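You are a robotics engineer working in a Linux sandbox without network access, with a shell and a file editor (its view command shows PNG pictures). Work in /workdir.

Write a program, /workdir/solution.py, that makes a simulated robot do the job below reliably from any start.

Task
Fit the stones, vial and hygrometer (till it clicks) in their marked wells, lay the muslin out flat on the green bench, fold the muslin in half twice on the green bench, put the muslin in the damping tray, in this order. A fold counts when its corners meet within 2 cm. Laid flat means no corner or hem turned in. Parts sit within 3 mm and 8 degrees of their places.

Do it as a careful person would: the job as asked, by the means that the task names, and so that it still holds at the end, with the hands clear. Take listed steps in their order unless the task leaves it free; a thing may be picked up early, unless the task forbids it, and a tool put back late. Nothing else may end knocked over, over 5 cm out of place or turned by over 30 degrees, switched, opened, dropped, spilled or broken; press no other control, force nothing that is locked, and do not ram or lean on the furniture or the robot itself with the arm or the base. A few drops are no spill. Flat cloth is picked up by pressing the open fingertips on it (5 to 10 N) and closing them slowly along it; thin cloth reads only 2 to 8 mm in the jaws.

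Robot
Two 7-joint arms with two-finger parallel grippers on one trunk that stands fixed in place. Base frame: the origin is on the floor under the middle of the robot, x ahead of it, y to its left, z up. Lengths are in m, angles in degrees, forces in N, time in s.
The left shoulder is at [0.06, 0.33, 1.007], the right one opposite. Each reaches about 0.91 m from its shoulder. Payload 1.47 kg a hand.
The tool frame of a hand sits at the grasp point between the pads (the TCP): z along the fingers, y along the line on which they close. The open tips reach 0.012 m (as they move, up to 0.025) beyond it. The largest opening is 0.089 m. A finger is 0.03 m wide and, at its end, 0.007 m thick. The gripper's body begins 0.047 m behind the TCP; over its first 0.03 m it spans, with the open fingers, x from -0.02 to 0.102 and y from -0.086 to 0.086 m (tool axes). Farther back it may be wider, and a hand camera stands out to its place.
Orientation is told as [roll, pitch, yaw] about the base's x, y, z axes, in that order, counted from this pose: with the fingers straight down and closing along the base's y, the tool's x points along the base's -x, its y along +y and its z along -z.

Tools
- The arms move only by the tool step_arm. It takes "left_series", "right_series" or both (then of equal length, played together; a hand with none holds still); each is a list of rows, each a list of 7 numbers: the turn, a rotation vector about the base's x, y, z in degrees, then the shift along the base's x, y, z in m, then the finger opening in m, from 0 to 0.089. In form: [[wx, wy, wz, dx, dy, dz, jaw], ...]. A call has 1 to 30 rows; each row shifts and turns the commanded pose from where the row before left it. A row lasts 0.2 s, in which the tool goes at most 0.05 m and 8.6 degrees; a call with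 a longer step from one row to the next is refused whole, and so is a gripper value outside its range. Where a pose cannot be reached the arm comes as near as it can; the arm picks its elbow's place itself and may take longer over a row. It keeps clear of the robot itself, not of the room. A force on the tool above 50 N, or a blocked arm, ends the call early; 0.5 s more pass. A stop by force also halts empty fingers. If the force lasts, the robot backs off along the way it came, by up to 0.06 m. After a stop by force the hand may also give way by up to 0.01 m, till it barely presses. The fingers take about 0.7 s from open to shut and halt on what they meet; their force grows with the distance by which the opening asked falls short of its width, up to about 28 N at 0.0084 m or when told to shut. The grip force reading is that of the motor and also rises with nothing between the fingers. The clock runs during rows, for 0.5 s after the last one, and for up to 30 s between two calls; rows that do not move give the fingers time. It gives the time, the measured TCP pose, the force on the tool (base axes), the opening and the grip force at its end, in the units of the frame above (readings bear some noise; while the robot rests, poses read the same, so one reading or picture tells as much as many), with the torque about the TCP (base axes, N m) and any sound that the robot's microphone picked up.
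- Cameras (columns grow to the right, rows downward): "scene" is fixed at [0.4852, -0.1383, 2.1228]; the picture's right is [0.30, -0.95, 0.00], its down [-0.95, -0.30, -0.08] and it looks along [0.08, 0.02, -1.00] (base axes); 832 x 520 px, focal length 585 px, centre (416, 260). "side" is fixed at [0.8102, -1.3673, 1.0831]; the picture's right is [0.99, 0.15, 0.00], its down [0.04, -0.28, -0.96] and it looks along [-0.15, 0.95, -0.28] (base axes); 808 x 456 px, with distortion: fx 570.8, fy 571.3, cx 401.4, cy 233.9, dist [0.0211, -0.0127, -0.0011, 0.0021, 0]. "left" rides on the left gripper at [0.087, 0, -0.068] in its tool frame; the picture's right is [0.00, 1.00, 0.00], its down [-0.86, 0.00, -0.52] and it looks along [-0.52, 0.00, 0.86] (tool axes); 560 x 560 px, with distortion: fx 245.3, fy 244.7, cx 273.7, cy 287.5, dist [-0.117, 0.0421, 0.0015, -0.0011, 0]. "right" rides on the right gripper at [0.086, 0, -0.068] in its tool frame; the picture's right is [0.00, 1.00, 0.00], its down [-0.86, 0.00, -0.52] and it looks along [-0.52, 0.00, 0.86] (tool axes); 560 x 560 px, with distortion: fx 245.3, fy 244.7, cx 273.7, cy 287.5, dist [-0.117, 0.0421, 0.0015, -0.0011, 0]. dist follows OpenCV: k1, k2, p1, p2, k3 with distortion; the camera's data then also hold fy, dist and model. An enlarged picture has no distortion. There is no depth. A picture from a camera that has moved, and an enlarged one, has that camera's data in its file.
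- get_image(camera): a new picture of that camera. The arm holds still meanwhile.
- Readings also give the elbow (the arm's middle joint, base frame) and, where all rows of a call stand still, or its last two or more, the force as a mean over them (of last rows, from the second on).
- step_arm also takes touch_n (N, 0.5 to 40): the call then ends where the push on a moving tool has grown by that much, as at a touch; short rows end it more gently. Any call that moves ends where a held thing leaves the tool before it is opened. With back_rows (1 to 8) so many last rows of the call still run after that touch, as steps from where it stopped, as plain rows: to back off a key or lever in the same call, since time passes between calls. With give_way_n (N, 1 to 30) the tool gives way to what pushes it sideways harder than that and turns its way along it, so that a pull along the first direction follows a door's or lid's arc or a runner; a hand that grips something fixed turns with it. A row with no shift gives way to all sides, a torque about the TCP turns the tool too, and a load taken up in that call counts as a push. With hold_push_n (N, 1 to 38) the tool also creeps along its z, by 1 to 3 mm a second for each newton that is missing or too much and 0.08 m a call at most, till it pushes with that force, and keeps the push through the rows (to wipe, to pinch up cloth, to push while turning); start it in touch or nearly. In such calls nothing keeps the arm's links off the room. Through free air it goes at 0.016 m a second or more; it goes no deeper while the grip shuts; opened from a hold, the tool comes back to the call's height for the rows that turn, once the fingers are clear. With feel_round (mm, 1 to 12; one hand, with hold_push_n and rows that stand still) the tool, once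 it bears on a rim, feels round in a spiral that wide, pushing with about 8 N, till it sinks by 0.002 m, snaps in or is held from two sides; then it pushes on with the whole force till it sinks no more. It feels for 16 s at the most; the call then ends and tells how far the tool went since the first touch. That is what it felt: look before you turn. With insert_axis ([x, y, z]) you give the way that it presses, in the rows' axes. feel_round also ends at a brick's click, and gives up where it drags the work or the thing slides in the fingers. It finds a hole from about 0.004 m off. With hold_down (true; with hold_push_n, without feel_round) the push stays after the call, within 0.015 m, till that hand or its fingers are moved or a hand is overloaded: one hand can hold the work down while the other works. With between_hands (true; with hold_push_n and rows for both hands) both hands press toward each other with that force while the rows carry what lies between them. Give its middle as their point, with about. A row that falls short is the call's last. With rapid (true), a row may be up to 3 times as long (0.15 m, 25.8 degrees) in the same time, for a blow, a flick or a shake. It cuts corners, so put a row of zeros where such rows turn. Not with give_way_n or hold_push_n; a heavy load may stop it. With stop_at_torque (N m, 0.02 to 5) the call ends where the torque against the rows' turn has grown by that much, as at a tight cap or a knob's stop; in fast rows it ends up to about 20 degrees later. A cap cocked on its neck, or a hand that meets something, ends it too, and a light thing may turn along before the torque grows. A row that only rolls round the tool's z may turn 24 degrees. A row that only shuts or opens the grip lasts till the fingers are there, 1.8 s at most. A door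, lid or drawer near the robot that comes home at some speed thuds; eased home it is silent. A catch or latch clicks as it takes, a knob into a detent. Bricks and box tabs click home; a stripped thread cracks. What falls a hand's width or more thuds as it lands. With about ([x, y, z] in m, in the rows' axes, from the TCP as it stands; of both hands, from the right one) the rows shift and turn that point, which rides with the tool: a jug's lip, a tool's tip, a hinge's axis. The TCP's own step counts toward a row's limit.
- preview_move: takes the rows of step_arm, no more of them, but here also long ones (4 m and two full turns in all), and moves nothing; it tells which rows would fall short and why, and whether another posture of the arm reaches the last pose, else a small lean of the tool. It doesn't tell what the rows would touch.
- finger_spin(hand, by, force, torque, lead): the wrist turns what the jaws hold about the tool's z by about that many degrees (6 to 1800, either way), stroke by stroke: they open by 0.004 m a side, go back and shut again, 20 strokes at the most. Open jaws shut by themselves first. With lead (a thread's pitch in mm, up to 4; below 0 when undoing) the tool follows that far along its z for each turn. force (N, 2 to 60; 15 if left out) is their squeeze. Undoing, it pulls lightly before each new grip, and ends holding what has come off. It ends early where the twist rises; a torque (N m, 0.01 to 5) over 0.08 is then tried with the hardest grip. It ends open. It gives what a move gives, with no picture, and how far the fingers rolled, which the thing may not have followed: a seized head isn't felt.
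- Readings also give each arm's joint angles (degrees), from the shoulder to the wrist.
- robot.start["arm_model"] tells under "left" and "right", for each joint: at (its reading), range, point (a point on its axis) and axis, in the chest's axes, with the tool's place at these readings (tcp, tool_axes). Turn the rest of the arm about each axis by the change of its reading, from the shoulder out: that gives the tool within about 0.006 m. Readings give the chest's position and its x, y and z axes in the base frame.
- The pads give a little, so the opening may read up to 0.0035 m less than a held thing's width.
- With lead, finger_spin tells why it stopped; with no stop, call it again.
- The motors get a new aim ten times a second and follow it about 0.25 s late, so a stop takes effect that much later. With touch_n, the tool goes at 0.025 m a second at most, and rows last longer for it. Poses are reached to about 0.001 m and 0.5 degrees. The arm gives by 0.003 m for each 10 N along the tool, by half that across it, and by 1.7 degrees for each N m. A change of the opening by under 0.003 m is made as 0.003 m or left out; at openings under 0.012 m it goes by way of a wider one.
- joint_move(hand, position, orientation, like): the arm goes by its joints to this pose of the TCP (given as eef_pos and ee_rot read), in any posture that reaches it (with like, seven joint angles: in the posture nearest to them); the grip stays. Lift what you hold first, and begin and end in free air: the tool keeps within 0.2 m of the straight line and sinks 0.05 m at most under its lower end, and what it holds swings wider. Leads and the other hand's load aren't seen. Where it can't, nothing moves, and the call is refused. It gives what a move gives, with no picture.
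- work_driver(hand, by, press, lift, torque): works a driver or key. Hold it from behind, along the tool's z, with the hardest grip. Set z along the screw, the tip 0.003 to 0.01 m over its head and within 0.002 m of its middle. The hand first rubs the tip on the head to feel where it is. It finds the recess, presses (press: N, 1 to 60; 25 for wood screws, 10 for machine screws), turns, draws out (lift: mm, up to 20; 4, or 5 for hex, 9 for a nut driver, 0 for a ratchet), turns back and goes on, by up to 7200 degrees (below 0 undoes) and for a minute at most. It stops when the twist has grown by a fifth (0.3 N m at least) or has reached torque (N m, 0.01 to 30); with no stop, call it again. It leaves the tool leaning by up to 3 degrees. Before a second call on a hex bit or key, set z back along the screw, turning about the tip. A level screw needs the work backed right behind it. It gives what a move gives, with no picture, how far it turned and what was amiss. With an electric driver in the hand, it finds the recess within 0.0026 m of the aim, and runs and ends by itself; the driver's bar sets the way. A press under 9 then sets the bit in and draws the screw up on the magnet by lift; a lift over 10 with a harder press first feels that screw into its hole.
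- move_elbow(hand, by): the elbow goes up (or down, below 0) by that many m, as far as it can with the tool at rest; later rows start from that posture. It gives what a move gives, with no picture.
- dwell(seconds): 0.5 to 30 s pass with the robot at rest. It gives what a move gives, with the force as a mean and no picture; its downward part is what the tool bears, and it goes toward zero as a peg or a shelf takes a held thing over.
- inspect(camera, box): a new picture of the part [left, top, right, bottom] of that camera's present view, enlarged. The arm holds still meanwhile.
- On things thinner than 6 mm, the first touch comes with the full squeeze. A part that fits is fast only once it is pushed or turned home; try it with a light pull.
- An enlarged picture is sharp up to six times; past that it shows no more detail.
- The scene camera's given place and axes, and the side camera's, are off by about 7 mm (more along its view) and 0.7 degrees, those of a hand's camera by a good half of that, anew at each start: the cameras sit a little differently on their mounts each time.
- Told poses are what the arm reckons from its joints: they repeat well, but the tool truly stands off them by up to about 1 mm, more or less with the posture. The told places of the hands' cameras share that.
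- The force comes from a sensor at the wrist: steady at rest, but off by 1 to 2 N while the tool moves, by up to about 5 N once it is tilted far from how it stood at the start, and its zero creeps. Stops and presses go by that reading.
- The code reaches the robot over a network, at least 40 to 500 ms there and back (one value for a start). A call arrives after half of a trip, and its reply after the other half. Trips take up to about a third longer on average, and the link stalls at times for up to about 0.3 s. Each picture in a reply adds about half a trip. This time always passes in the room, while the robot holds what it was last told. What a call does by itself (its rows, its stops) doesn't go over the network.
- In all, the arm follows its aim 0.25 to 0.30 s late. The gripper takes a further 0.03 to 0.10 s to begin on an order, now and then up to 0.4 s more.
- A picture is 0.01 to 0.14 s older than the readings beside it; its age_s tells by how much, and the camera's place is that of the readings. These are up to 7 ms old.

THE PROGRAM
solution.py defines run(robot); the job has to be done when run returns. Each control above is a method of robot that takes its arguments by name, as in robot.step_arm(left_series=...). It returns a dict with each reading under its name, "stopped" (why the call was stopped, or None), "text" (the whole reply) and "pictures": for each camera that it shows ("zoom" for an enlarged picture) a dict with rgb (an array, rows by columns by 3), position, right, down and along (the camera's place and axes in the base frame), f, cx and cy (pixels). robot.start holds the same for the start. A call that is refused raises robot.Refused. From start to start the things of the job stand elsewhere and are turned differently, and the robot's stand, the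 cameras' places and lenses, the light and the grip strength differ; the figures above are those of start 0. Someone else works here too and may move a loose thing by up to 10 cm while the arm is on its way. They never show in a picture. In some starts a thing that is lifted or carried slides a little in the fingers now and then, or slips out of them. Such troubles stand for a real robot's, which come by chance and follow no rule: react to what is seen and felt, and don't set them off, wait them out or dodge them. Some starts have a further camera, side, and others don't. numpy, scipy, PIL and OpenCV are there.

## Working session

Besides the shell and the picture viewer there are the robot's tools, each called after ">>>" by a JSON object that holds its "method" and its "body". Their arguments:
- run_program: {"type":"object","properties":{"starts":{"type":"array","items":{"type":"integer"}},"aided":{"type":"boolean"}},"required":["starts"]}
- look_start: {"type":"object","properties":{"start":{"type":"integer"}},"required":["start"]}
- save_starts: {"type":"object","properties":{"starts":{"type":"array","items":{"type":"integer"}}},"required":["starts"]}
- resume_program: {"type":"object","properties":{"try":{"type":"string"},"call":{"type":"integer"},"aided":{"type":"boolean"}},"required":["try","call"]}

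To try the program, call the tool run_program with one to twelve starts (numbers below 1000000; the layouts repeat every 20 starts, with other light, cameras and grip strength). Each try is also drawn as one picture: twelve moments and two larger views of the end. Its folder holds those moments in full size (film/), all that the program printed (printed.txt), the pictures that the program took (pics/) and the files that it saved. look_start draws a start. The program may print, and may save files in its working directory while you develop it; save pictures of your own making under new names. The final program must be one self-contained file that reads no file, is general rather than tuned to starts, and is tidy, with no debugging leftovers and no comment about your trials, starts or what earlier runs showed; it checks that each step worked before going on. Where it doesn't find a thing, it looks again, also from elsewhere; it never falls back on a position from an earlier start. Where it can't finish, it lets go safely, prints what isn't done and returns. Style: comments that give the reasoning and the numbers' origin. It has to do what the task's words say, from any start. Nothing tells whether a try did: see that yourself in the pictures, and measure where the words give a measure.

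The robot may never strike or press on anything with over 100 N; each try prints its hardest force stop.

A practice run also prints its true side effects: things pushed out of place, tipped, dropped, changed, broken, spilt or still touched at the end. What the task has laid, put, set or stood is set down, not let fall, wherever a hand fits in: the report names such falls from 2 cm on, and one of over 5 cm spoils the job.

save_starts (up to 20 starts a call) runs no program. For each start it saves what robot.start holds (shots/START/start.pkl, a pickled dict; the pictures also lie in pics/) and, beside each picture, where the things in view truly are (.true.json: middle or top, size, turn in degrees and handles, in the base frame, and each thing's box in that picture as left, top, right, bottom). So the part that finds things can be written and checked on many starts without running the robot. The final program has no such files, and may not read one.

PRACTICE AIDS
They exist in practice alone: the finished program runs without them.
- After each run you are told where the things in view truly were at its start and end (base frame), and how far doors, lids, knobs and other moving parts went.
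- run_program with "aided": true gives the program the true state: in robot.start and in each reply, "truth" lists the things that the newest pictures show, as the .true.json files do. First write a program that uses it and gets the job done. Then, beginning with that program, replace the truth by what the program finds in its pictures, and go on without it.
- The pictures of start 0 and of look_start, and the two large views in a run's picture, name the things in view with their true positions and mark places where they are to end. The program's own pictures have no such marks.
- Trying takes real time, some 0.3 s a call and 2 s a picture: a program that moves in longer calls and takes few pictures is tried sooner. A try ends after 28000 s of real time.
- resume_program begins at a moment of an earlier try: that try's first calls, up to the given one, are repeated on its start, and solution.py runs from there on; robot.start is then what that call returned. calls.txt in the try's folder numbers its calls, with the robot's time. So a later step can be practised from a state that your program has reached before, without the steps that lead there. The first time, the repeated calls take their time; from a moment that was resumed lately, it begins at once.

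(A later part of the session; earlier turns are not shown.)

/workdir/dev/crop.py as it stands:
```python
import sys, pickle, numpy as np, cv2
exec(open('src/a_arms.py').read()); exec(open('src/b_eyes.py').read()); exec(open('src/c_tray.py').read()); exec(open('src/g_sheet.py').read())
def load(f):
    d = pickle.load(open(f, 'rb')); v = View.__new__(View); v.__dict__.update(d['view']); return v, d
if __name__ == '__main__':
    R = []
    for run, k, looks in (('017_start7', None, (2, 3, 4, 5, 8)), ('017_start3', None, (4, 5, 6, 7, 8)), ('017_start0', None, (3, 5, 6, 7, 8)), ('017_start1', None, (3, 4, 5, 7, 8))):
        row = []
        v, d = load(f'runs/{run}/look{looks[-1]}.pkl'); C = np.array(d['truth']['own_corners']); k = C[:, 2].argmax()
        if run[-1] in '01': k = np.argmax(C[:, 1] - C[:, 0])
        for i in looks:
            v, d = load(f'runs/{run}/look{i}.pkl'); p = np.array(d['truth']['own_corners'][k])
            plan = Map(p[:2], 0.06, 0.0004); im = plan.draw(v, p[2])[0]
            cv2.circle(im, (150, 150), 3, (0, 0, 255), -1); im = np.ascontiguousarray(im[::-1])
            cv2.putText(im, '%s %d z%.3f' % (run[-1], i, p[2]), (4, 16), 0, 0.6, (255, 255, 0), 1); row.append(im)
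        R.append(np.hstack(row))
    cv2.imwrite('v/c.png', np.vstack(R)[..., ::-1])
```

```bash
cd /workdir && cat dev/t22.py dev/t17.py dev/t19.py dev/mock.py dev/base.py; head -20 /tmp/flat.txt
```

```text
import glob
exec(open('dev/crop.py').read().split("if __name__")[0])
for run in sorted(glob.glob('runs/02[02]_start*')+glob.glob('runs/036*')):
    n=1
    while True:
        try: v,d=load(f'{run}/look{n}.pkl')
        except FileNotFoundError: break
        n+=1
        if 'own_corners' not in d['truth']: continue
        s=Sheet(d['outline'])
        if s.open<0.9 or s.gaps.max()>0.016 or s.dent>0.014: continue
        C=np.array(d['truth']['own_corners']); P=np.array([v.cast(p,CLOTH_Z) for p in C])[:,:2]
        dep=np.array([depth_in(s.outline,p) for p in P]); near=[length(s.frame-p).argmin() for p in P]
        tips=np.array([c.p for c in s.corners]); off=np.array([length(tips-p).min() for p in P])
        sc=[max([c.score for c in s.corners if length(c.p-f)<0.03],default=0) for f in s.frame]
        bl=[min([c.blunt for c in s.corners if length(c.p-f)<0.03],default=0.05) for f in s.frame]
        an=[min([abs(c.angle-90) for c in s.corners if length(c.p-f)<0.03],default=90) for f in s.frame]
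        short=(SIDES-s.size.T).max()
        print('%s:%-2d %-6s gap %2.0f dent %2.0f short %2.0f minscore %.2f blunt %4.1f ang %2.0f | off %2.0f z %2.0f %s'%(run[5:].replace('_start','/'),n-1,d['tag'][:6],s.gaps.max()*1e3,s.dent*1e3,short*1e3,min(sc),max(bl)*1e3,max(an),off.max()*1e3,(C[:,2].max()-0.73)*1e3,'TUCK' if off.max()>0.009 else ''))

import os; src=open('solution.py').read(); os.makedirs('/tmp/mock',exist_ok=True); os.chdir('/tmp/mock'); exec(src); from builtins import print
YAW=[-3,-1,-172,-22,-9,-176,-89,163,19,57,7,-172,-1,-164,-168,99,161,-82,159,-84]
BX=[.68,.58,.58,.58,.63,.58,.68,.58,.58,.63,.58,.58,.58,.63,.58,.63,.58,.68,.58,.63]; BY=[-.18,-.18,-.18,-.18,-.23,-.13,-.08,-.18,-.18,-.13,-.23,-.23,-.18,-.13,-.23,-.13,-.18,-.23,-.23,-.13]
T=[]
for k in range(20):
    class O: pass
    place=O(); place.tray=Tray(*LAYOUTS[k],YAW[k]); x,y=BX[k],BY[k]; place.arms=place.eyes=None
    place.bench=np.array([[x-.39,y-.59],[x+.39,y-.59],[x+.39,y+.36],[x+.16,y+.59],[x-.39,y+.59]])
    h=Handler(place); f=Folder(h); nose=np.array([h.near+0.085,h.middle-0.085]); tail=nose+[0.168,0.177]; back=unit(tail-nose)
    xy=nose+0.045*back; rear=xy+0.12*back; plan=Map([0.55,-0.18],0.6,0.004); im=np.zeros((300,300,3),np.uint8); D=lambda P,c: cv2.polylines(im,[plan.cells(P).astype(np.int32)],True,c)
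    D(place.bench,(0,120,0)); clear=1; spare=1; yaws=[]
    for goal,level in f.way_to_bay(nose,tail):
        for part in np.linspace(0,1,2+int(length(goal-xy)/0.03))[1:]:
            here=xy+part*(goal-xy); b=unit(rear-here); rear=here+0.12*b; c=here+0.07*b
            P=np.array([c-0.115*b,c+0.121*left_of(b),c+0.121*b,c-0.121*left_of(b)]); D(P,(90,90,90)); clear=min(clear,-depth_in(P,h.vial)-0.013)
            spare=min(spare,spare_reach('right',Pose([*here,0.815],0))); yaws.append(heading(b)%360+90-azimuth('right',here))
        xy=goal
    D(P,(0,255,255)); D(place.tray.outline(),(255,255,255)); cv2.circle(im,tuple(map(int,plan.cells(h.vial))),3,(255,100,0),-1); T.append(im[::-1])
    print(k,'middle %.2f near %.2f room %.2f vial %.3f spare %.3f yaw'%(h.middle,h.near,h.room,clear,spare),round(min(yaws)),round(max(yaws)))
cv2.imwrite('/workdir/v/m.png',np.vstack([np.hstack(T[i:i+5]) for i in range(0,20,5)]))
import os,re,glob,pickle,sys
src=open('solution.py').read(); W=os.getcwd(); os.makedirs('/tmp/mock',exist_ok=True); os.chdir('/tmp/mock'); exec(src); from builtins import print; os.chdir(W)
def load(f):
    d = pickle.load(open(f, 'rb')); v = View.__new__(View); v.__dict__.update(d['view']); return v, d
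D=[]
for run in sorted(glob.glob('runs/036*')):
    log=open(run+'/log.txt').read()
    m=re.findall(r'^mount .*\[\s*([-\d.]+)\s+([-\d.]+)\s*\] ([-\d.]+)',log,re.M)[-1]; tray=Tray(*map(float,m))
    for n in re.findall(r'^LOOK (\d+) tray',log,re.M):
        n=int(n); a=Sheet(load(f'{run}/look{n-1}.pkl')[1]['outline']); b=Sheet(load(f'{run}/look{n}.pkl')[1]['outline'])
        nose,_,tail,_=np.roll(a.frame,-np.argmin(a.frame.sum(1)),0)
        class O: pass
        f=Folder.__new__(Folder); f.place=O(); f.place.tray=tray
        way=f.way_to_bay(nose,tail); ahead=unit(way[-1][0]-way[1][0])
        n2,_,t2,_=np.roll(b.frame,-np.argmax(b.frame@ahead),0)
        back=unit(tail-nose); res=[]
        for L in (0.12,0.15,0.18,0.22):
            xy=nose+0.045*back; rear=xy+L*back
            for goal,_ in way:
                for here in np.linspace(xy,goal,60)[1:]: rear=here+L*unit(rear-here)
                xy=goal
            res.append(round(wrap(heading(t2-n2)-heading(rear-here))))
        b2=unit(t2-n2); c=b.frame.mean(0)
        print(run,n,'yaw %.0f'%tray.yaw,'diag %.0f'%heading(ahead),'actual vs diag %.0f'%wrap(heading(n2-t2)-heading(way[2][0]-way[1][0])),'resid',res,'centre from pinch along %.0f side %.0f'%(1e3*(c-here)@b2,1e3*cross(b2,c-here)),'nose %.0f'%(1e3*(n2-here)@b2), 'diag len %.0f'%(1e3*length(t2-n2)))
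import os, sys, glob, pickle, traceback
src = open('solution.py').read(); os.makedirs('/tmp/mock', exist_ok=True)
runs = {r: [pickle.load(open(f'{r}/look{n}.pkl', 'rb'))['outline'] for n in range(1, 1 + len(glob.glob(r + '/look*.pkl')))] for r in sorted(glob.glob(sys.argv[1]))}
start = pickle.load(open('shots/7/start.pkl', 'rb')); os.chdir('/tmp/mock')
exec(src)
import builtins
SKIP, INSET, BACK, STOW = 0.008, 0.014, False, 0.005
class Robot:
    class Refused(Exception): pass
    def __init__(s):
        s.start = start; s.r = dict(start); s.t = 0; s.short = []
    def step_arm(s, touch_n=None, hold_push_n=None, **series):
        r = dict(s.r, stopped=None, text='')
        for k, rows in series.items():
            h = k.split('_')[0]; p = np.array(r[h + '_eef_pos']); R = Rotation.from_euler('xyz', r[h + '_ee_rot'], degrees=True)
            assert len(rows) <= 30
            for n, row in enumerate(rows):
                assert length(row[3:6]) <= 0.05 and length(row[:3]) <= 8.6 and np.isfinite(row).all(), row
                p = p + row[3:6]; R = Rotation.from_rotvec(row[:3], degrees=True) * R
                q = Pose.from_axes(p, R.as_matrix() @ FINGERS_DOWN, 0, 0)
                if spare_reach(h, q) < 0.003: s.short.append((h, p.round(2), q.lean.round(), round(spare_reach(h, q), 3)))
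                r[h + '_width'] = max(row[6], 0.004)
                if touch_n and (p[2] < 0.756 or (len(series) == 2 and n == 6)): r['stopped'] = 'touch'; break
            r[h + '_eef_pos'] = p; r[h + '_ee_rot'] = R.as_euler('xyz', degrees=True)
        s.r = r; return r
def make(mid=None):
    robot = Robot(); place = Workplace(robot)
    place.bench = np.array([[0.19, -0.77], [0.97, -0.77], [0.97, 0.18], [0.74, 0.41], [0.19, 0.41]]); place.tray = Tray(0.39, -0.42, 163)
    place.see_tray = lambda: None
    h = Handler(place); h.shift_seen = lambda *a: np.zeros(2)
    return robot, h

for DEEP in (0, 1):
  for name, outlines in runs.items():
    robot, h = make(); f = Flattener(h); seq = iter(outlines); out = []
    def look():
        out.append(' '.join(NOTES) + ('!%d' % len(robot.short) if robot.short else '')); NOTES.clear(); robot.short.clear()
        s = Sheet(next(seq)); h.look_at('right', s.centre); out.append('%.2f' % s.open); return s
    h.look = look
    try:
        sheet = f.run(range(len(outlines)))
        F = Folder(h); F.halved = lambda *a: True; out.append('FLAT')
    except Failed: pass
    except Exception: builtins.print(traceback.format_exc())
    builtins.print(name[-3:], ' '.join(out))
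import numpy as np, cv2, time
from scipy.spatial.transform import Rotation as Rot

HANDS = ('left', 'right')
DOWN = np.diag([-1.0, 1.0, -1.0])
def unit(v):
    v = np.asarray(v, float); return v / max(np.linalg.norm(v), 1e-12)
def heading(v): return float(np.degrees(np.arctan2(v[1], v[0])))
def toward(deg): return np.array([np.cos(np.radians(deg)), np.sin(np.radians(deg))])
def wrap(a): return (a + 180.0) % 360.0 - 180.0
def other(h): return 'left' if h == 'right' else 'right'

class Pose:
    """TCP place, yaw (not wrapped), lean (direction the fingers point to, times degrees), opening."""
    def __init__(s, p, yaw, lean=(0, 0), jaw=0.0):
        s.p, s.yaw, s.lean, s.jaw = np.array(p, float), float(yaw), np.array(lean, float), float(jaw)
    def but(s, p=None, xy=None, z=None, yaw=None, lean=None, jaw=None):
        q = s.p.copy() if p is None else np.array(p, float)
        if xy is not None: q[:2] = xy
        if z is not None: q[2] = z
        return Pose(q, s.yaw if yaw is None else yaw, s.lean if lean is None else lean, s.jaw if jaw is None else jaw)
    def mix(s, o, t):
        return Pose(s.p + t * (o.p - s.p), s.yaw + t * (o.yaw - s.yaw), s.lean + t * (o.lean - s.lean), s.jaw + t * (o.jaw - s.jaw))
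    @property
    def R(s):
        return (Rot.from_rotvec([s.lean[1], -s.lean[0], 0], degrees=True) * Rot.from_euler('z', s.yaw, degrees=True)).as_matrix() @ DOWN

def pose_from(p, R, near_yaw, jaw):
    z = R[:, 2]
    lean = unit(z[:2]) * np.degrees(np.arctan2(np.linalg.norm(z[:2]), -z[2]))
    flat = Rot.from_rotvec([-lean[1], lean[0], 0], degrees=True).as_matrix() @ R @ DOWN
    return Pose(p, near_yaw + wrap(heading(flat[:, 0]) - near_yaw), lean, jaw)

class Bot:
    def __init__(s, robot):
        s.r = robot; s.last = robot.start; s.t0 = time.time()
        s.shoulder = {'left': np.array([0.06, 0.33, 1.007]), 'right': np.array([0.06, -0.33, 1.007])}
        s.cmd = {}
        for h in HANDS:
            j7 = s.last[h + '_joint angles'][6]
            guess = s.azimuth(h, s.last[h + '_eef_pos']) + 180 + (j7 if h == 'left' else -j7)
            w = s.last[h + '_width']
            s.cmd[h] = pose_from(s.last[h + '_eef_pos'], s.R(h), guess, w if w > 0.01 else 0.0)
    def azimuth(s, h, p): return heading(np.asarray(p)[:2] - s.shoulder[h][:2])
    def R(s, h): return Rot.from_euler('xyz', s.last[h + '_ee_rot'], degrees=True).as_matrix() @ DOWN
    def read(s, h): return pose_from(s.last[h + '_eef_pos'], s.R(h), s.cmd[h].yaw, s.cmd[h].jaw)
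    def width(s, h): return s.last[h + '_width']
    def call(s, name, **k):
        o = getattr(s.r, name)(**k)
        if 'left_eef_pos' in o: s.last = o
        return o
    def legal_yaw(s, h, p, yaw, period=180, near=None):
        a = s.azimuth(h, p); near = s.cmd[h].yaw if near is None else near
        c = [y for y in yaw + period * np.arange(-6, 7) if 15 <= y - a <= 345]
        return float(min(c, key=lambda y: abs(y - near))) if c else None
    def play(s, paths, **kw):
        n = len(next(iter(paths.values()))); stopped = None
        for k in range(0, n, 30):
            series = {}
            for h, path in paths.items():
                rows, a = [], s.cmd[h]
                for q in path[k:k + 30]:
                    w = Rot.from_matrix(q.R @ a.R.T).as_rotvec(degrees=True)
                    rows.append([*map(float, w), *map(float, q.p - a.p), float(np.clip(q.jaw, 0, 0.089))]); a = q
                series[h + '_series'] = rows; s.cmd[h] = a
            o = s.call('step_arm', **series, **kw); stopped = o['stopped']
            for h in paths:
                m = s.read(h)
                if stopped or np.linalg.norm(m.p - s.cmd[h].p) > 0.008: 
                    if not stopped: print('   off', h, (m.p - s.cmd[h].p).round(4))
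                    s.cmd[h] = m
                elif 'hold_push_n' in kw: s.cmd[h].p[2] = m.p[2] - 0.0003 * kw['hold_push_n']
            if stopped:
                if 'touch_n' not in kw: print('   STOP', stopped)
                break
        return stopped
    def path(s, goals, step=0.04, turn=8.0, ease=True):
        """goals: hand -> list of poses (same count)"""
        out = {h: [] for h in goals}; at = {h: s.cmd[h] for h in goals}
        for k in range(len(next(iter(goals.values())))):
            n = 1
            for h in goals:
                a, b = at[h], goals[h][k]
                n = max(n, np.linalg.norm(b.p - a.p) / step, (abs(b.yaw - a.yaw) + np.linalg.norm(b.lean - a.lean)) / turn)
            n = int(np.ceil(n - 1e-9))
            for h in goals:
                out[h] += [at[h].mix(goals[h][k], (i + 1) / n) for i in range(n)]; at[h] = goals[h][k]
        return out
    def go(s, left=None, right=None, step=0.04, turn=8.0, rest=0, **kw):
        goals = {h: g if isinstance(g, list) else [g] for h, g in (('left', left), ('right', right)) if g is not None}
        p = s.path(goals, step, turn)
        for h in p: p[h] += [p[h][-1]] * rest
        return s.play(p, **kw)
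    def go1(s, h, goal, **kw): return s.go(**{h: goal}, **kw)
    def show(s, tag, h):
        o = s.last
        print(tag, h, 't', o['time'], 'real %.0f' % (time.time() - s.t0), o[h + '_eef_pos'], o[h + '_ee_rot'], 'F', o[h + '_wrist_force'], 'w', o[h + '_width'], 'g', o[h + '_grasp_force'], 'j7', o[h + '_joint angles'][6])
    def truth(s, name='muslin', cams=('scene', 'side', 'left', 'right')):
        for cam in cams:
            o = s.r.get_image(camera=cam)
            for t in o.get('truth', []):
                if t['name'] == name:
                    print('   truth', {k: v for k, v in t.items() if k in ('own_corners', 'lies_open', 'top_z')}); return t
    def pinch(s, h, xy, yaw, jaw=0.06, push=8, z0=0.83, n=10):
        q = Pose([*xy, z0], s.legal_yaw(h, xy, yaw), (0, 0), jaw)
        s.go1(h, [q, q.but(z=0.772)])
        s.go1(h, q.but(z=0.745), step=0.004, touch_n=4); s.show('touch', h)
        q = s.cmd[h]
        s.play({h: [q] * 2 + [q.but(jaw=j) for j in np.linspace(jaw, 0, n + 1)[1:]] + [q.but(jaw=0)] * 2}, hold_push_n=push); s.show('pinched', h)
    def zoom_on(s, cam, centre, half):
        p = s.r.start['pictures'][cam] if cam in s.r.start['pictures'] else s.r.get_image(camera=cam)['pictures'][cam]
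        d = np.array(centre) - p['position']; z = d @ p['along']
        u, v = p['cx'] + p['f'] * (d @ p['right']) / z, p['cy'] + p['f'] * (d @ p['down']) / z
        H, W = p['rgb'].shape[:2]; r = half * p['f'] / z
        return s.r.inspect(camera=cam, box=[int(max(0, u - r * W / H)), int(max(0, v - r)), int(min(W, u + r * W / H)), int(min(H, v + r))])
020/100:4  hem>   gap 10 dent 11 short 12 minscore 0.10 blunt  3.0 ang 26 | off 30 z  5 TUCK
020/100:5  ironnr gap  9 dent 10 short 14 minscore 0.11 blunt  2.6 ang 25 | off 30 z  7 TUCK
020/100:6  ironfl gap 15 dent  6 short  6 minscore 0.11 blunt  2.8 ang 25 | off 26 z  7 TUCK
020/100:12 ironfl gap 12 dent  9 short 15 minscore 0.06 blunt  2.8 ang 29 | off 33 z  6 TUCK
020/105:6  ironfr gap  9 dent 13 short 28 minscore 0.25 blunt  5.0 ang 10 | off  5 z  5 
020/105:7  ironnr gap  7 dent 13 short 29 minscore 0.29 blunt  4.9 ang  9 | off  5 z  5 
020/105:8  hem<   gap  3 dent  3 short  3 minscore 0.63 blunt  3.9 ang  6 | off  5 z  6 
020/106:5  hem>   gap  4 dent  4 short 12 minscore 0.80 blunt  2.6 ang  8 | off  2 z  7 
020/106:26 hem<   gap  7 dent  2 short  2 minscore 0.26 blunt  3.0 ang 21 | off  2 z  2 
020/107:4  hem>   gap 12 dent  3 short  6 minscore 0.00 blunt  4.9 ang 43 | off 13 z  7 TUCK
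020/107:5  ironfr gap  6 dent  3 short  5 minscore 0.22 blunt  5.2 ang 11 | off  2 z 10 
020/107:13 ironnl gap 12 dent  8 short 11 minscore 0.43 blunt  3.4 ang 17 | off  2 z  9 
020/107:14 ironnr gap 10 dent  3 short  5 minscore 0.43 blunt  3.6 ang 16 | off  2 z  7 
020/107:15 ironfl gap  3 dent  3 short  2 minscore 0.62 blunt  4.1 ang  4 | off  2 z  9 
020/108:18 hem>   gap  8 dent  5 short  9 minscore 0.44 blunt  1.5 ang 16 | off  4 z  7 
020/108:19 ironfr gap  7 dent  4 short  7 minscore 0.68 blunt  2.6 ang  5 | off  4 z  8 
020/108:28 hem>   gap 16 dent  6 short  8 minscore 0.06 blunt  2.3 ang 28 | off  4 z 14 
020/108:29 ironnl gap  8 dent  5 short  9 minscore 0.60 blunt  2.4 ang 10 | off  4 z 13 
020/108:30 ironnr gap  5 dent  2 short 11 minscore 0.73 blunt  2.6 ang 10 | off  5 z 13 
020/109:16 hem<   gap  9 dent  5 short  5 minscore 0.58 blunt  2.1 ang 13 | off  4 z  6 
```

```bash
cd /workdir && sort -k4,4n /tmp/flat.txt | awk '{print}' | sed 's/  */ /g' | sort -t' ' -k14,14n | cut -c1-110
```

```text
020/109:21 hem< gap 6 dent 3 short -0 minscore 0.91 blunt 2.5 ang 2 | off 3 z 13 
020/107:15 ironfl gap 3 dent 3 short 2 minscore 0.62 blunt 4.1 ang 4 | off 2 z 9 
022/308:10 ironnr gap 7 dent 6 short 13 minscore 0.78 blunt 3.5 ang 4 | off 3 z 3 
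036/317:16 ironnr gap 15 dent 12 short 12 minscore 0.34 blunt 4.5 ang 4 | off 8 z 2 
020/108:19 ironfr gap 7 dent 4 short 7 minscore 0.68 blunt 2.6 ang 5 | off 4 z 8 
036/315:4 hem< gap 5 dent 5 short 7 minscore 0.79 blunt 2.9 ang 5 | off 2 z 17 
036/322:5 ironfr gap 16 dent 9 short 22 minscore 0.71 blunt 3.8 ang 5 | off 30 z 2 TUCK
020/105:8 hem< gap 3 dent 3 short 3 minscore 0.63 blunt 3.9 ang 6 | off 5 z 6 
022/302:6 ironfl gap 5 dent 2 short 3 minscore 0.51 blunt 4.3 ang 6 | off 3 z 8 
036/316:14 ironnl gap 7 dent 4 short 1 minscore 0.33 blunt 4.9 ang 6 | off 2 z 9 
022/308:9 rough< gap 8 dent 6 short 16 minscore 0.66 blunt 3.7 ang 7 | off 3 z 3 
036/312:7 hem> gap 7 dent 3 short 0 minscore 0.87 blunt 2.6 ang 7 | off 3 z 10 
036/317:15 ironnr gap 13 dent 12 short 14 minscore 0.29 blunt 4.0 ang 7 | off 8 z 2 
036/317:17 hem> gap 8 dent 5 short 19 minscore 0.38 blunt 3.3 ang 7 | off 16 z 3 TUCK
036/317:23 ironfr gap 8 dent 6 short 23 minscore 0.69 blunt 3.1 ang 7 | off 2 z 4 
036/320:6 hem< gap 6 dent 2 short 1 minscore 0.63 blunt 3.6 ang 7 | off 3 z 2 
020/106:5 hem> gap 4 dent 4 short 12 minscore 0.80 blunt 2.6 ang 8 | off 2 z 7 
022/300:5 ironfl gap 7 dent 4 short 6 minscore 0.84 blunt 1.6 ang 8 | off 3 z 1 
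022/305:11 rough< gap 4 dent 5 short 10 minscore 0.81 blunt 2.7 ang 8 | off 3 z 8 
036/317:22 ironfr gap 9 dent 6 short 23 minscore 0.64 blunt 3.5 ang 8 | off 2 z 4 
036/319:11 hem> gap 3 dent 3 short 5 minscore 0.60 blunt 4.0 ang 8 | off 2 z 8 
020/105:7 ironnr gap 7 dent 13 short 29 minscore 0.29 blunt 4.9 ang 9 | off 5 z 5 
022/304:8 hem> gap 5 dent 3 short 0 minscore 0.76 blunt 2.3 ang 9 | off 3 z 3 
022/306:13 ironnl gap 12 dent 2 short 21 minscore 0.66 blunt 3.3 ang 9 | off 46 z 2 TUCK
036/322:7 hem< gap 5 dent 3 short 0 minscore 0.80 blunt 3.1 ang 9 | off 2 z 2 
036/323:15 hem< gap 14 dent 9 short 30 minscore 0.59 blunt 3.9 ang 9 | off 30 z 3 TUCK
020/105:6 ironfr gap 9 dent 13 short 28 minscore 0.25 blunt 5.0 ang 10 | off 5 z 5 
020/108:29 ironnl gap 8 dent 5 short 9 minscore 0.60 blunt 2.4 ang 10 | off 4 z 13 
020/108:30 ironnr gap 5 dent 2 short 11 minscore 0.73 blunt 2.6 ang 10 | off 5 z 13 
020/109:35 ironnl gap 8 dent 3 short 11 minscore 0.52 blunt 3.1 ang 10 | off 3 z 20 
022/300:4 hem< gap 12 dent 4 short 6 minscore 0.74 blunt 2.2 ang 10 | off 3 z 1 
022/307:12 ironnl gap 3 dent 5 short 21 minscore 0.50 blunt 3.9 ang 10 | off 14 z 10 TUCK
022/310:13 ironnr gap 7 dent 3 short 2 minscore 0.18 blunt 4.6 ang 10 | off 6 z 4 
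036/314:8 ironnr gap 7 dent 5 short 2 minscore 0.57 blunt 2.8 ang 10 | off 2 z 1 
020/107:5 ironfr gap 6 dent 3 short 5 minscore 0.22 blunt 5.2 ang 11 | off 2 z 10 
022/306:12 ironnl gap 13 dent 2 short 18 minscore 0.43 blunt 4.1 ang 11 | off 46 z 3 TUCK
036/313:11 ironfl gap 5 dent 3 short 0 minscore 0.70 blunt 3.2 ang 11 | off 3 z 10 
022/307:10 ironnr gap 9 dent 6 short 22 minscore 0.61 blunt 4.0 ang 12 | off 14 z 10 TUCK
022/307:9 ironfr gap 12 dent 12 short 18 minscore 0.60 blunt 4.1 ang 12 | off 15 z 10 TUCK
022/309:5 hem> gap 11 dent 3 short 13 minscore 0.64 blunt 2.2 ang 12 | off 2 z 1 
022/309:6 ironnr gap 5 dent 3 short 7 minscore 0.66 blunt 3.3 ang 12 | off 2 z 1 
036/313:10 hem< gap 10 dent 9 short 19 minscore 0.50 blunt 3.9 ang 12 | off 5 z 11 
020/109:16 hem< gap 9 dent 5 short 5 minscore 0.58 blunt 2.1 ang 13 | off 4 z 6 
020/109:34 ironfr gap 12 dent 4 short 10 minscore 0.58 blunt 3.0 ang 13 | off 4 z 20 
022/307:11 ironnr gap 8 dent 6 short 20 minscore 0.57 blunt 4.1 ang 13 | off 15 z 10 TUCK
022/307:7 rough> gap 13 dent 10 short 29 minscore 0.32 blunt 4.2 ang 13 | off 15 z 13 TUCK
022/307:8 hem> gap 16 dent 10 short 21 minscore 0.61 blunt 4.0 ang 13 | off 14 z 10 TUCK
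036/314:7 ironfr gap 8 dent 5 short 1 minscore 0.59 blunt 2.4 ang 13 | off 2 z 1 
036/317:21 hem< gap 14 dent 6 short 22 minscore 0.59 blunt 2.5 ang 13 | off 13 z 4 TUCK
036/318:31 ironfr gap 9 dent 4 short 5 minscore 0.19 blunt 4.4 ang 13 | off 6 z 5 
022/306:10 ironnl gap 10 dent 3 short 21 minscore 0.30 blunt 4.3 ang 14 | off 44 z 3 TUCK
036/314:6 hem< gap 10 dent 5 short 2 minscore 0.54 blunt 4.0 ang 14 | off 2 z 1 
036/317:10 ironnl gap 11 dent 9 short 10 minscore 0.40 blunt 4.4 ang 14 | off 2 z 2 
036/317:20 ironfr gap 11 dent 4 short 14 minscore 0.50 blunt 4.0 ang 14 | off 4 z 1 
036/317:27 ironfl gap 10 dent 7 short 23 minscore 0.56 blunt 2.8 ang 14 | off 27 z 3 TUCK
036/317:8 ironfl gap 11 dent 10 short 9 minscore 0.40 blunt 2.7 ang 14 | off 2 z 2 
036/317:9 ironfl gap 11 dent 10 short 7 minscore 0.40 blunt 2.6 ang 14 | off 2 z 2 
022/304:7 hem< gap 7 dent 7 short 13 minscore 0.24 blunt 3.9 ang 15 | off 6 z 15 
022/306:9 ironnl gap 13 dent 2 short 19 minscore 0.31 blunt 4.0 ang 15 | off 45 z 3 TUCK
036/317:24 quart> gap 10 dent 10 short 15 minscore 0.51 blunt 2.4 ang 15 | off 29 z 2 TUCK
036/317:28 ironnr gap 10 dent 7 short 21 minscore 0.52 blunt 2.9 ang 15 | off 28 z 3 TUCK
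036/323:26 hem< gap 15 dent 5 short 37 minscore 0.23 blunt 4.7 ang 15 | off 22 z 8 TUCK
020/107:14 ironnr gap 10 dent 3 short 5 minscore 0.43 blunt 3.6 ang 16 | off 2 z 7 
020/108:18 hem> gap 8 dent 5 short 9 minscore 0.44 blunt 1.5 ang 16 | off 4 z 7 
020/109:18 ironfr gap 12 dent 5 short 4 minscore 0.23 blunt 3.1 ang 16 | off 3 z 3 
020/109:36 ironfl gap 7 dent 3 short 9 minscore 0.46 blunt 3.1 ang 16 | off 4 z 21 
020/107:13 ironnl gap 12 dent 8 short 11 minscore 0.43 blunt 3.4 ang 17 | off 2 z 9 
020/109:17 ironfl gap 12 dent 7 short 22 minscore 0.22 blunt 2.5 ang 17 | off 4 z 4 
022/306:11 hem> gap 13 dent 3 short 17 minscore 0.31 blunt 2.1 ang 17 | off 42 z 2 TUCK
036/318:19 ironnl gap 6 dent 1 short 2 minscore 0.43 blunt 2.4 ang 17 | off 5 z 11 
036/317:19 hem> gap 12 dent 3 short 14 minscore 0.37 blunt 4.0 ang 18 | off 8 z 1 
036/315:29 hem> gap 7 dent 5 short 13 minscore 0.31 blunt 2.9 ang 19 | off 2 z 19 
036/318:30 hem> gap 10 dent 4 short 9 minscore 0.16 blunt 4.6 ang 19 | off 6 z 5 
036/317:26 hem< gap 11 dent 6 short 23 minscore 0.30 blunt 2.8 ang 20 | off 27 z 3 TUCK
036/318:10 ironnl gap 9 dent 3 short 11 minscore 0.17 blunt 2.6 ang 20 | off 14 z 2 TUCK
020/106:26 hem< gap 7 dent 2 short 2 minscore 0.26 blunt 3.0 ang 21 | off 2 z 2 
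036/317:12 ironfl gap 16 dent 11 short 20 minscore 0.23 blunt 2.4 ang 21 | off 2 z 4 
036/319:25 ironnr gap 8 dent 6 short 2 minscore 0.06 blunt 5.0 ang 21 | off 2 z 22 
036/318:9 ironfl gap 12 dent 4 short 14 minscore 0.13 blunt 3.1 ang 22 | off 17 z 2 TUCK
036/315:31 ironfl gap 6 dent 3 short 11 minscore 0.10 blunt 3.0 ang 23 | off 9 z 20 
036/318:8 hem< gap 12 dent 6 short 20 minscore 0.12 blunt 2.3 ang 23 | off 29 z 1 TUCK
020/109:19 ironfl gap 11 dent 8 short 14 minscore 0.10 blunt 2.2 ang 24 | off 4 z 3 
036/318:11 ironfr gap 7 dent 3 short 11 minscore 0.09 blunt 2.6 ang 24 | off 13 z 3 TUCK
020/100:5 ironnr gap 9 dent 10 short 14 minscore 0.11 blunt 2.6 ang 25 | off 30 z 7 TUCK
020/100:6 ironfl gap 15 dent 6 short 6 minscore 0.11 blunt 2.8 ang 25 | off 26 z 7 TUCK
020/100:4 hem> gap 10 dent 11 short 12 minscore 0.10 blunt 3.0 ang 26 | off 30 z 5 TUCK
036/318:6 ironnr gap 9 dent 3 short 5 minscore 0.07 blunt 2.6 ang 26 | off 13 z 14 TUCK
036/318:7 ironfl gap 11 dent 3 short 4 minscore 0.08 blunt 2.0 ang 26 | off 11 z 15 TUCK
036/319:9 ironnl gap 9 dent 5 short 21 minscore 0.00 blunt 7.0 ang 26 | off 14 z 1 TUCK
036/319:8 ironnr gap 8 dent 6 short 22 minscore 0.00 blunt 7.2 ang 27 | off 13 z 1 TUCK
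020/108:28 hem> gap 16 dent 6 short 8 minscore 0.06 blunt 2.3 ang 28 | off 4 z 14 
020/113:40 ironfr gap 9 dent 3 short 6 minscore 0.05 blunt 4.6 ang 28 | off 14 z 10 TUCK
020/100:12 ironfl gap 12 dent 9 short 15 minscore 0.06 blunt 2.8 ang 29 | off 33 z 6 TUCK
036/318:13 ironfl gap 12 dent 3 short 4 minscore 0.05 blunt 2.5 ang 29 | off 13 z 3 TUCK
036/319:24 ironfl gap 9 dent 8 short 6 minscore 0.01 blunt 5.8 ang 29 | off 6 z 22 
020/113:39 hem> gap 9 dent 6 short 9 minscore 0.04 blunt 5.1 ang 30 | off 14 z 10 TUCK
036/318:15 ironfl gap 13 dent 3 short 3 minscore 0.04 blunt 1.7 ang 30 | off 11 z 1 TUCK
020/113:41 ironfr gap 9 dent 3 short 6 minscore 0.03 blunt 4.6 ang 31 | off 15 z 10 TUCK
020/113:42 hem> gap 10 dent 4 short 10 minscore 0.03 blunt 2.7 ang 31 | off 16 z 10 TUCK
020/113:43 ironfr gap 6 dent 8 short 8 minscore 0.03 blunt 2.5 ang 31 | off 16 z 10 TUCK
036/315:26 ironnl gap 13 dent 3 short 4 minscore 0.04 blunt 3.7 ang 31 | off 16 z 19 TUCK
036/318:12 hem> gap 10 dent 3 short 5 minscore 0.03 blunt 2.3 ang 31 | off 14 z 3 TUCK
036/318:14 hem< gap 10 dent 2 short 2 minscore 0.03 blunt 1.7 ang 31 | off 11 z 1 TUCK
022/308:11 hem> gap 12 dent 3 short 6 minscore 0.02 blunt 2.3 ang 32 | off 18 z 3 TUCK
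022/308:12 ironfl gap 12 dent 2 short 3 minscore 0.02 blunt 2.4 ang 32 | off 18 z 3 TUCK
022/310:12 hem< gap 14 dent 7 short 14 minscore 0.02 blunt 2.6 ang 32 | off 15 z 4 TUCK
036/315:25 ironnl gap 15 dent 3 short 5 minscore 0.03 blunt 3.3 ang 32 | off 16 z 20 TUCK
020/113:19 ironfr gap 6 dent 5 short 3 minscore 0.02 blunt 2.0 ang 33 | off 14 z 8 TUCK
020/113:38 ironfr gap 10 dent 3 short 3 minscore 0.02 blunt 6.7 ang 33 | off 15 z 10 TUCK
022/308:13 ironfl gap 13 dent 3 short 3 minscore 0.02 blunt 2.1 ang 33 | off 18 z 2 TUCK
036/315:27 ironnr gap 13 dent 2 short 7 minscore 0.02 blunt 3.5 ang 33 | off 16 z 14 TUCK
036/319:7 ironnl gap 13 dent 7 short 13 minscore 0.00 blunt 9.3 ang 33 | off 14 z 1 TUCK
020/113:16 ironfr gap 10 dent 7 short 2 minscore 0.02 blunt 4.8 ang 34 | off 14 z 8 TUCK
020/113:18 ironfr gap 9 dent 4 short 6 minscore 0.02 blunt 2.1 ang 34 | off 12 z 8 TUCK
020/113:35 ironnr gap 9 dent 2 short 5 minscore 0.02 blunt 6.9 ang 34 | off 14 z 10 TUCK
020/113:36 hem> gap 13 dent 3 short 6 minscore 0.02 blunt 5.5 ang 34 | off 13 z 10 TUCK
020/113:37 ironfr gap 13 dent 3 short 3 minscore 0.02 blunt 6.6 ang 34 | off 14 z 10 TUCK
022/308:14 ironfr gap 11 dent 3 short 5 minscore 0.02 blunt 2.6 ang 34 | off 18 z 3 TUCK
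022/310:11 ironnr gap 11 dent 3 short 1 minscore 0.02 blunt 2.7 ang 34 | off 17 z 5 TUCK
020/113:34 ironfr gap 8 dent 4 short 5 minscore 0.01 blunt 5.7 ang 35 | off 14 z 11 TUCK
022/306:8 hem> gap 13 dent 3 short 18 minscore 0.02 blunt 1.9 ang 35 | off 39 z 3 TUCK
022/310:5 hem< gap 13 dent 7 short 6 minscore 0.01 blunt 2.1 ang 36 | off 16 z 6 TUCK
022/310:8 ironnr gap 12 dent 4 short 4 minscore 0.01 blunt 2.3 ang 36 | off 16 z 4 TUCK
022/303:8 hem> gap 15 dent 6 short 30 minscore 0.01 blunt 3.2 ang 37 | off 26 z 9 TUCK
022/303:9 hem< gap 15 dent 14 short 23 minscore 0.01 blunt 2.4 ang 37 | off 27 z 5 TUCK
022/310:6 ironfl gap 12 dent 3 short 3 minscore 0.01 blunt 2.3 ang 37 | off 15 z 6 TUCK
020/113:33 ironfr gap 14 dent 4 short 5 minscore 0.00 blunt 9.2 ang 38 | off 14 z 10 TUCK
022/310:7 ironnr gap 12 dent 4 short 4 minscore 0.01 blunt 2.8 ang 38 | off 16 z 4 TUCK
036/315:30 hem< gap 11 dent 3 short 9 minscore 0.01 blunt 2.4 ang 38 | off 8 z 21 
036/319:6 rough> gap 14 dent 8 short 15 minscore 0.00 blunt 10.0 ang 38 | off 14 z 1 TUCK
020/113:15 ironfr gap 16 dent 5 short 6 minscore 0.00 blunt 6.6 ang 39 | off 18 z 8 TUCK
020/113:17 hem> gap 10 dent 5 short 4 minscore 0.01 blunt 2.0 ang 39 | off 10 z 8 TUCK
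022/310:9 hem< gap 15 dent 3 short 5 minscore 0.00 blunt 2.3 ang 40 | off 16 z 5 TUCK
020/113:32 hem> gap 15 dent 4 short 11 minscore 0.00 blunt 10.4 ang 42 | off 16 z 10 TUCK
022/310:10 ironnr gap 14 dent 3 short 2 minscore 0.00 blunt 2.5 ang 42 | off 16 z 4 TUCK
020/107:4 hem> gap 12 dent 3 short 6 minscore 0.00 blunt 4.9 ang 43 | off 13 z 7 TUCK
036/317:7 quart> gap 15 dent 13 short 16 minscore 0.00 blunt 2.5 ang 46 | off 2 z 2 
```

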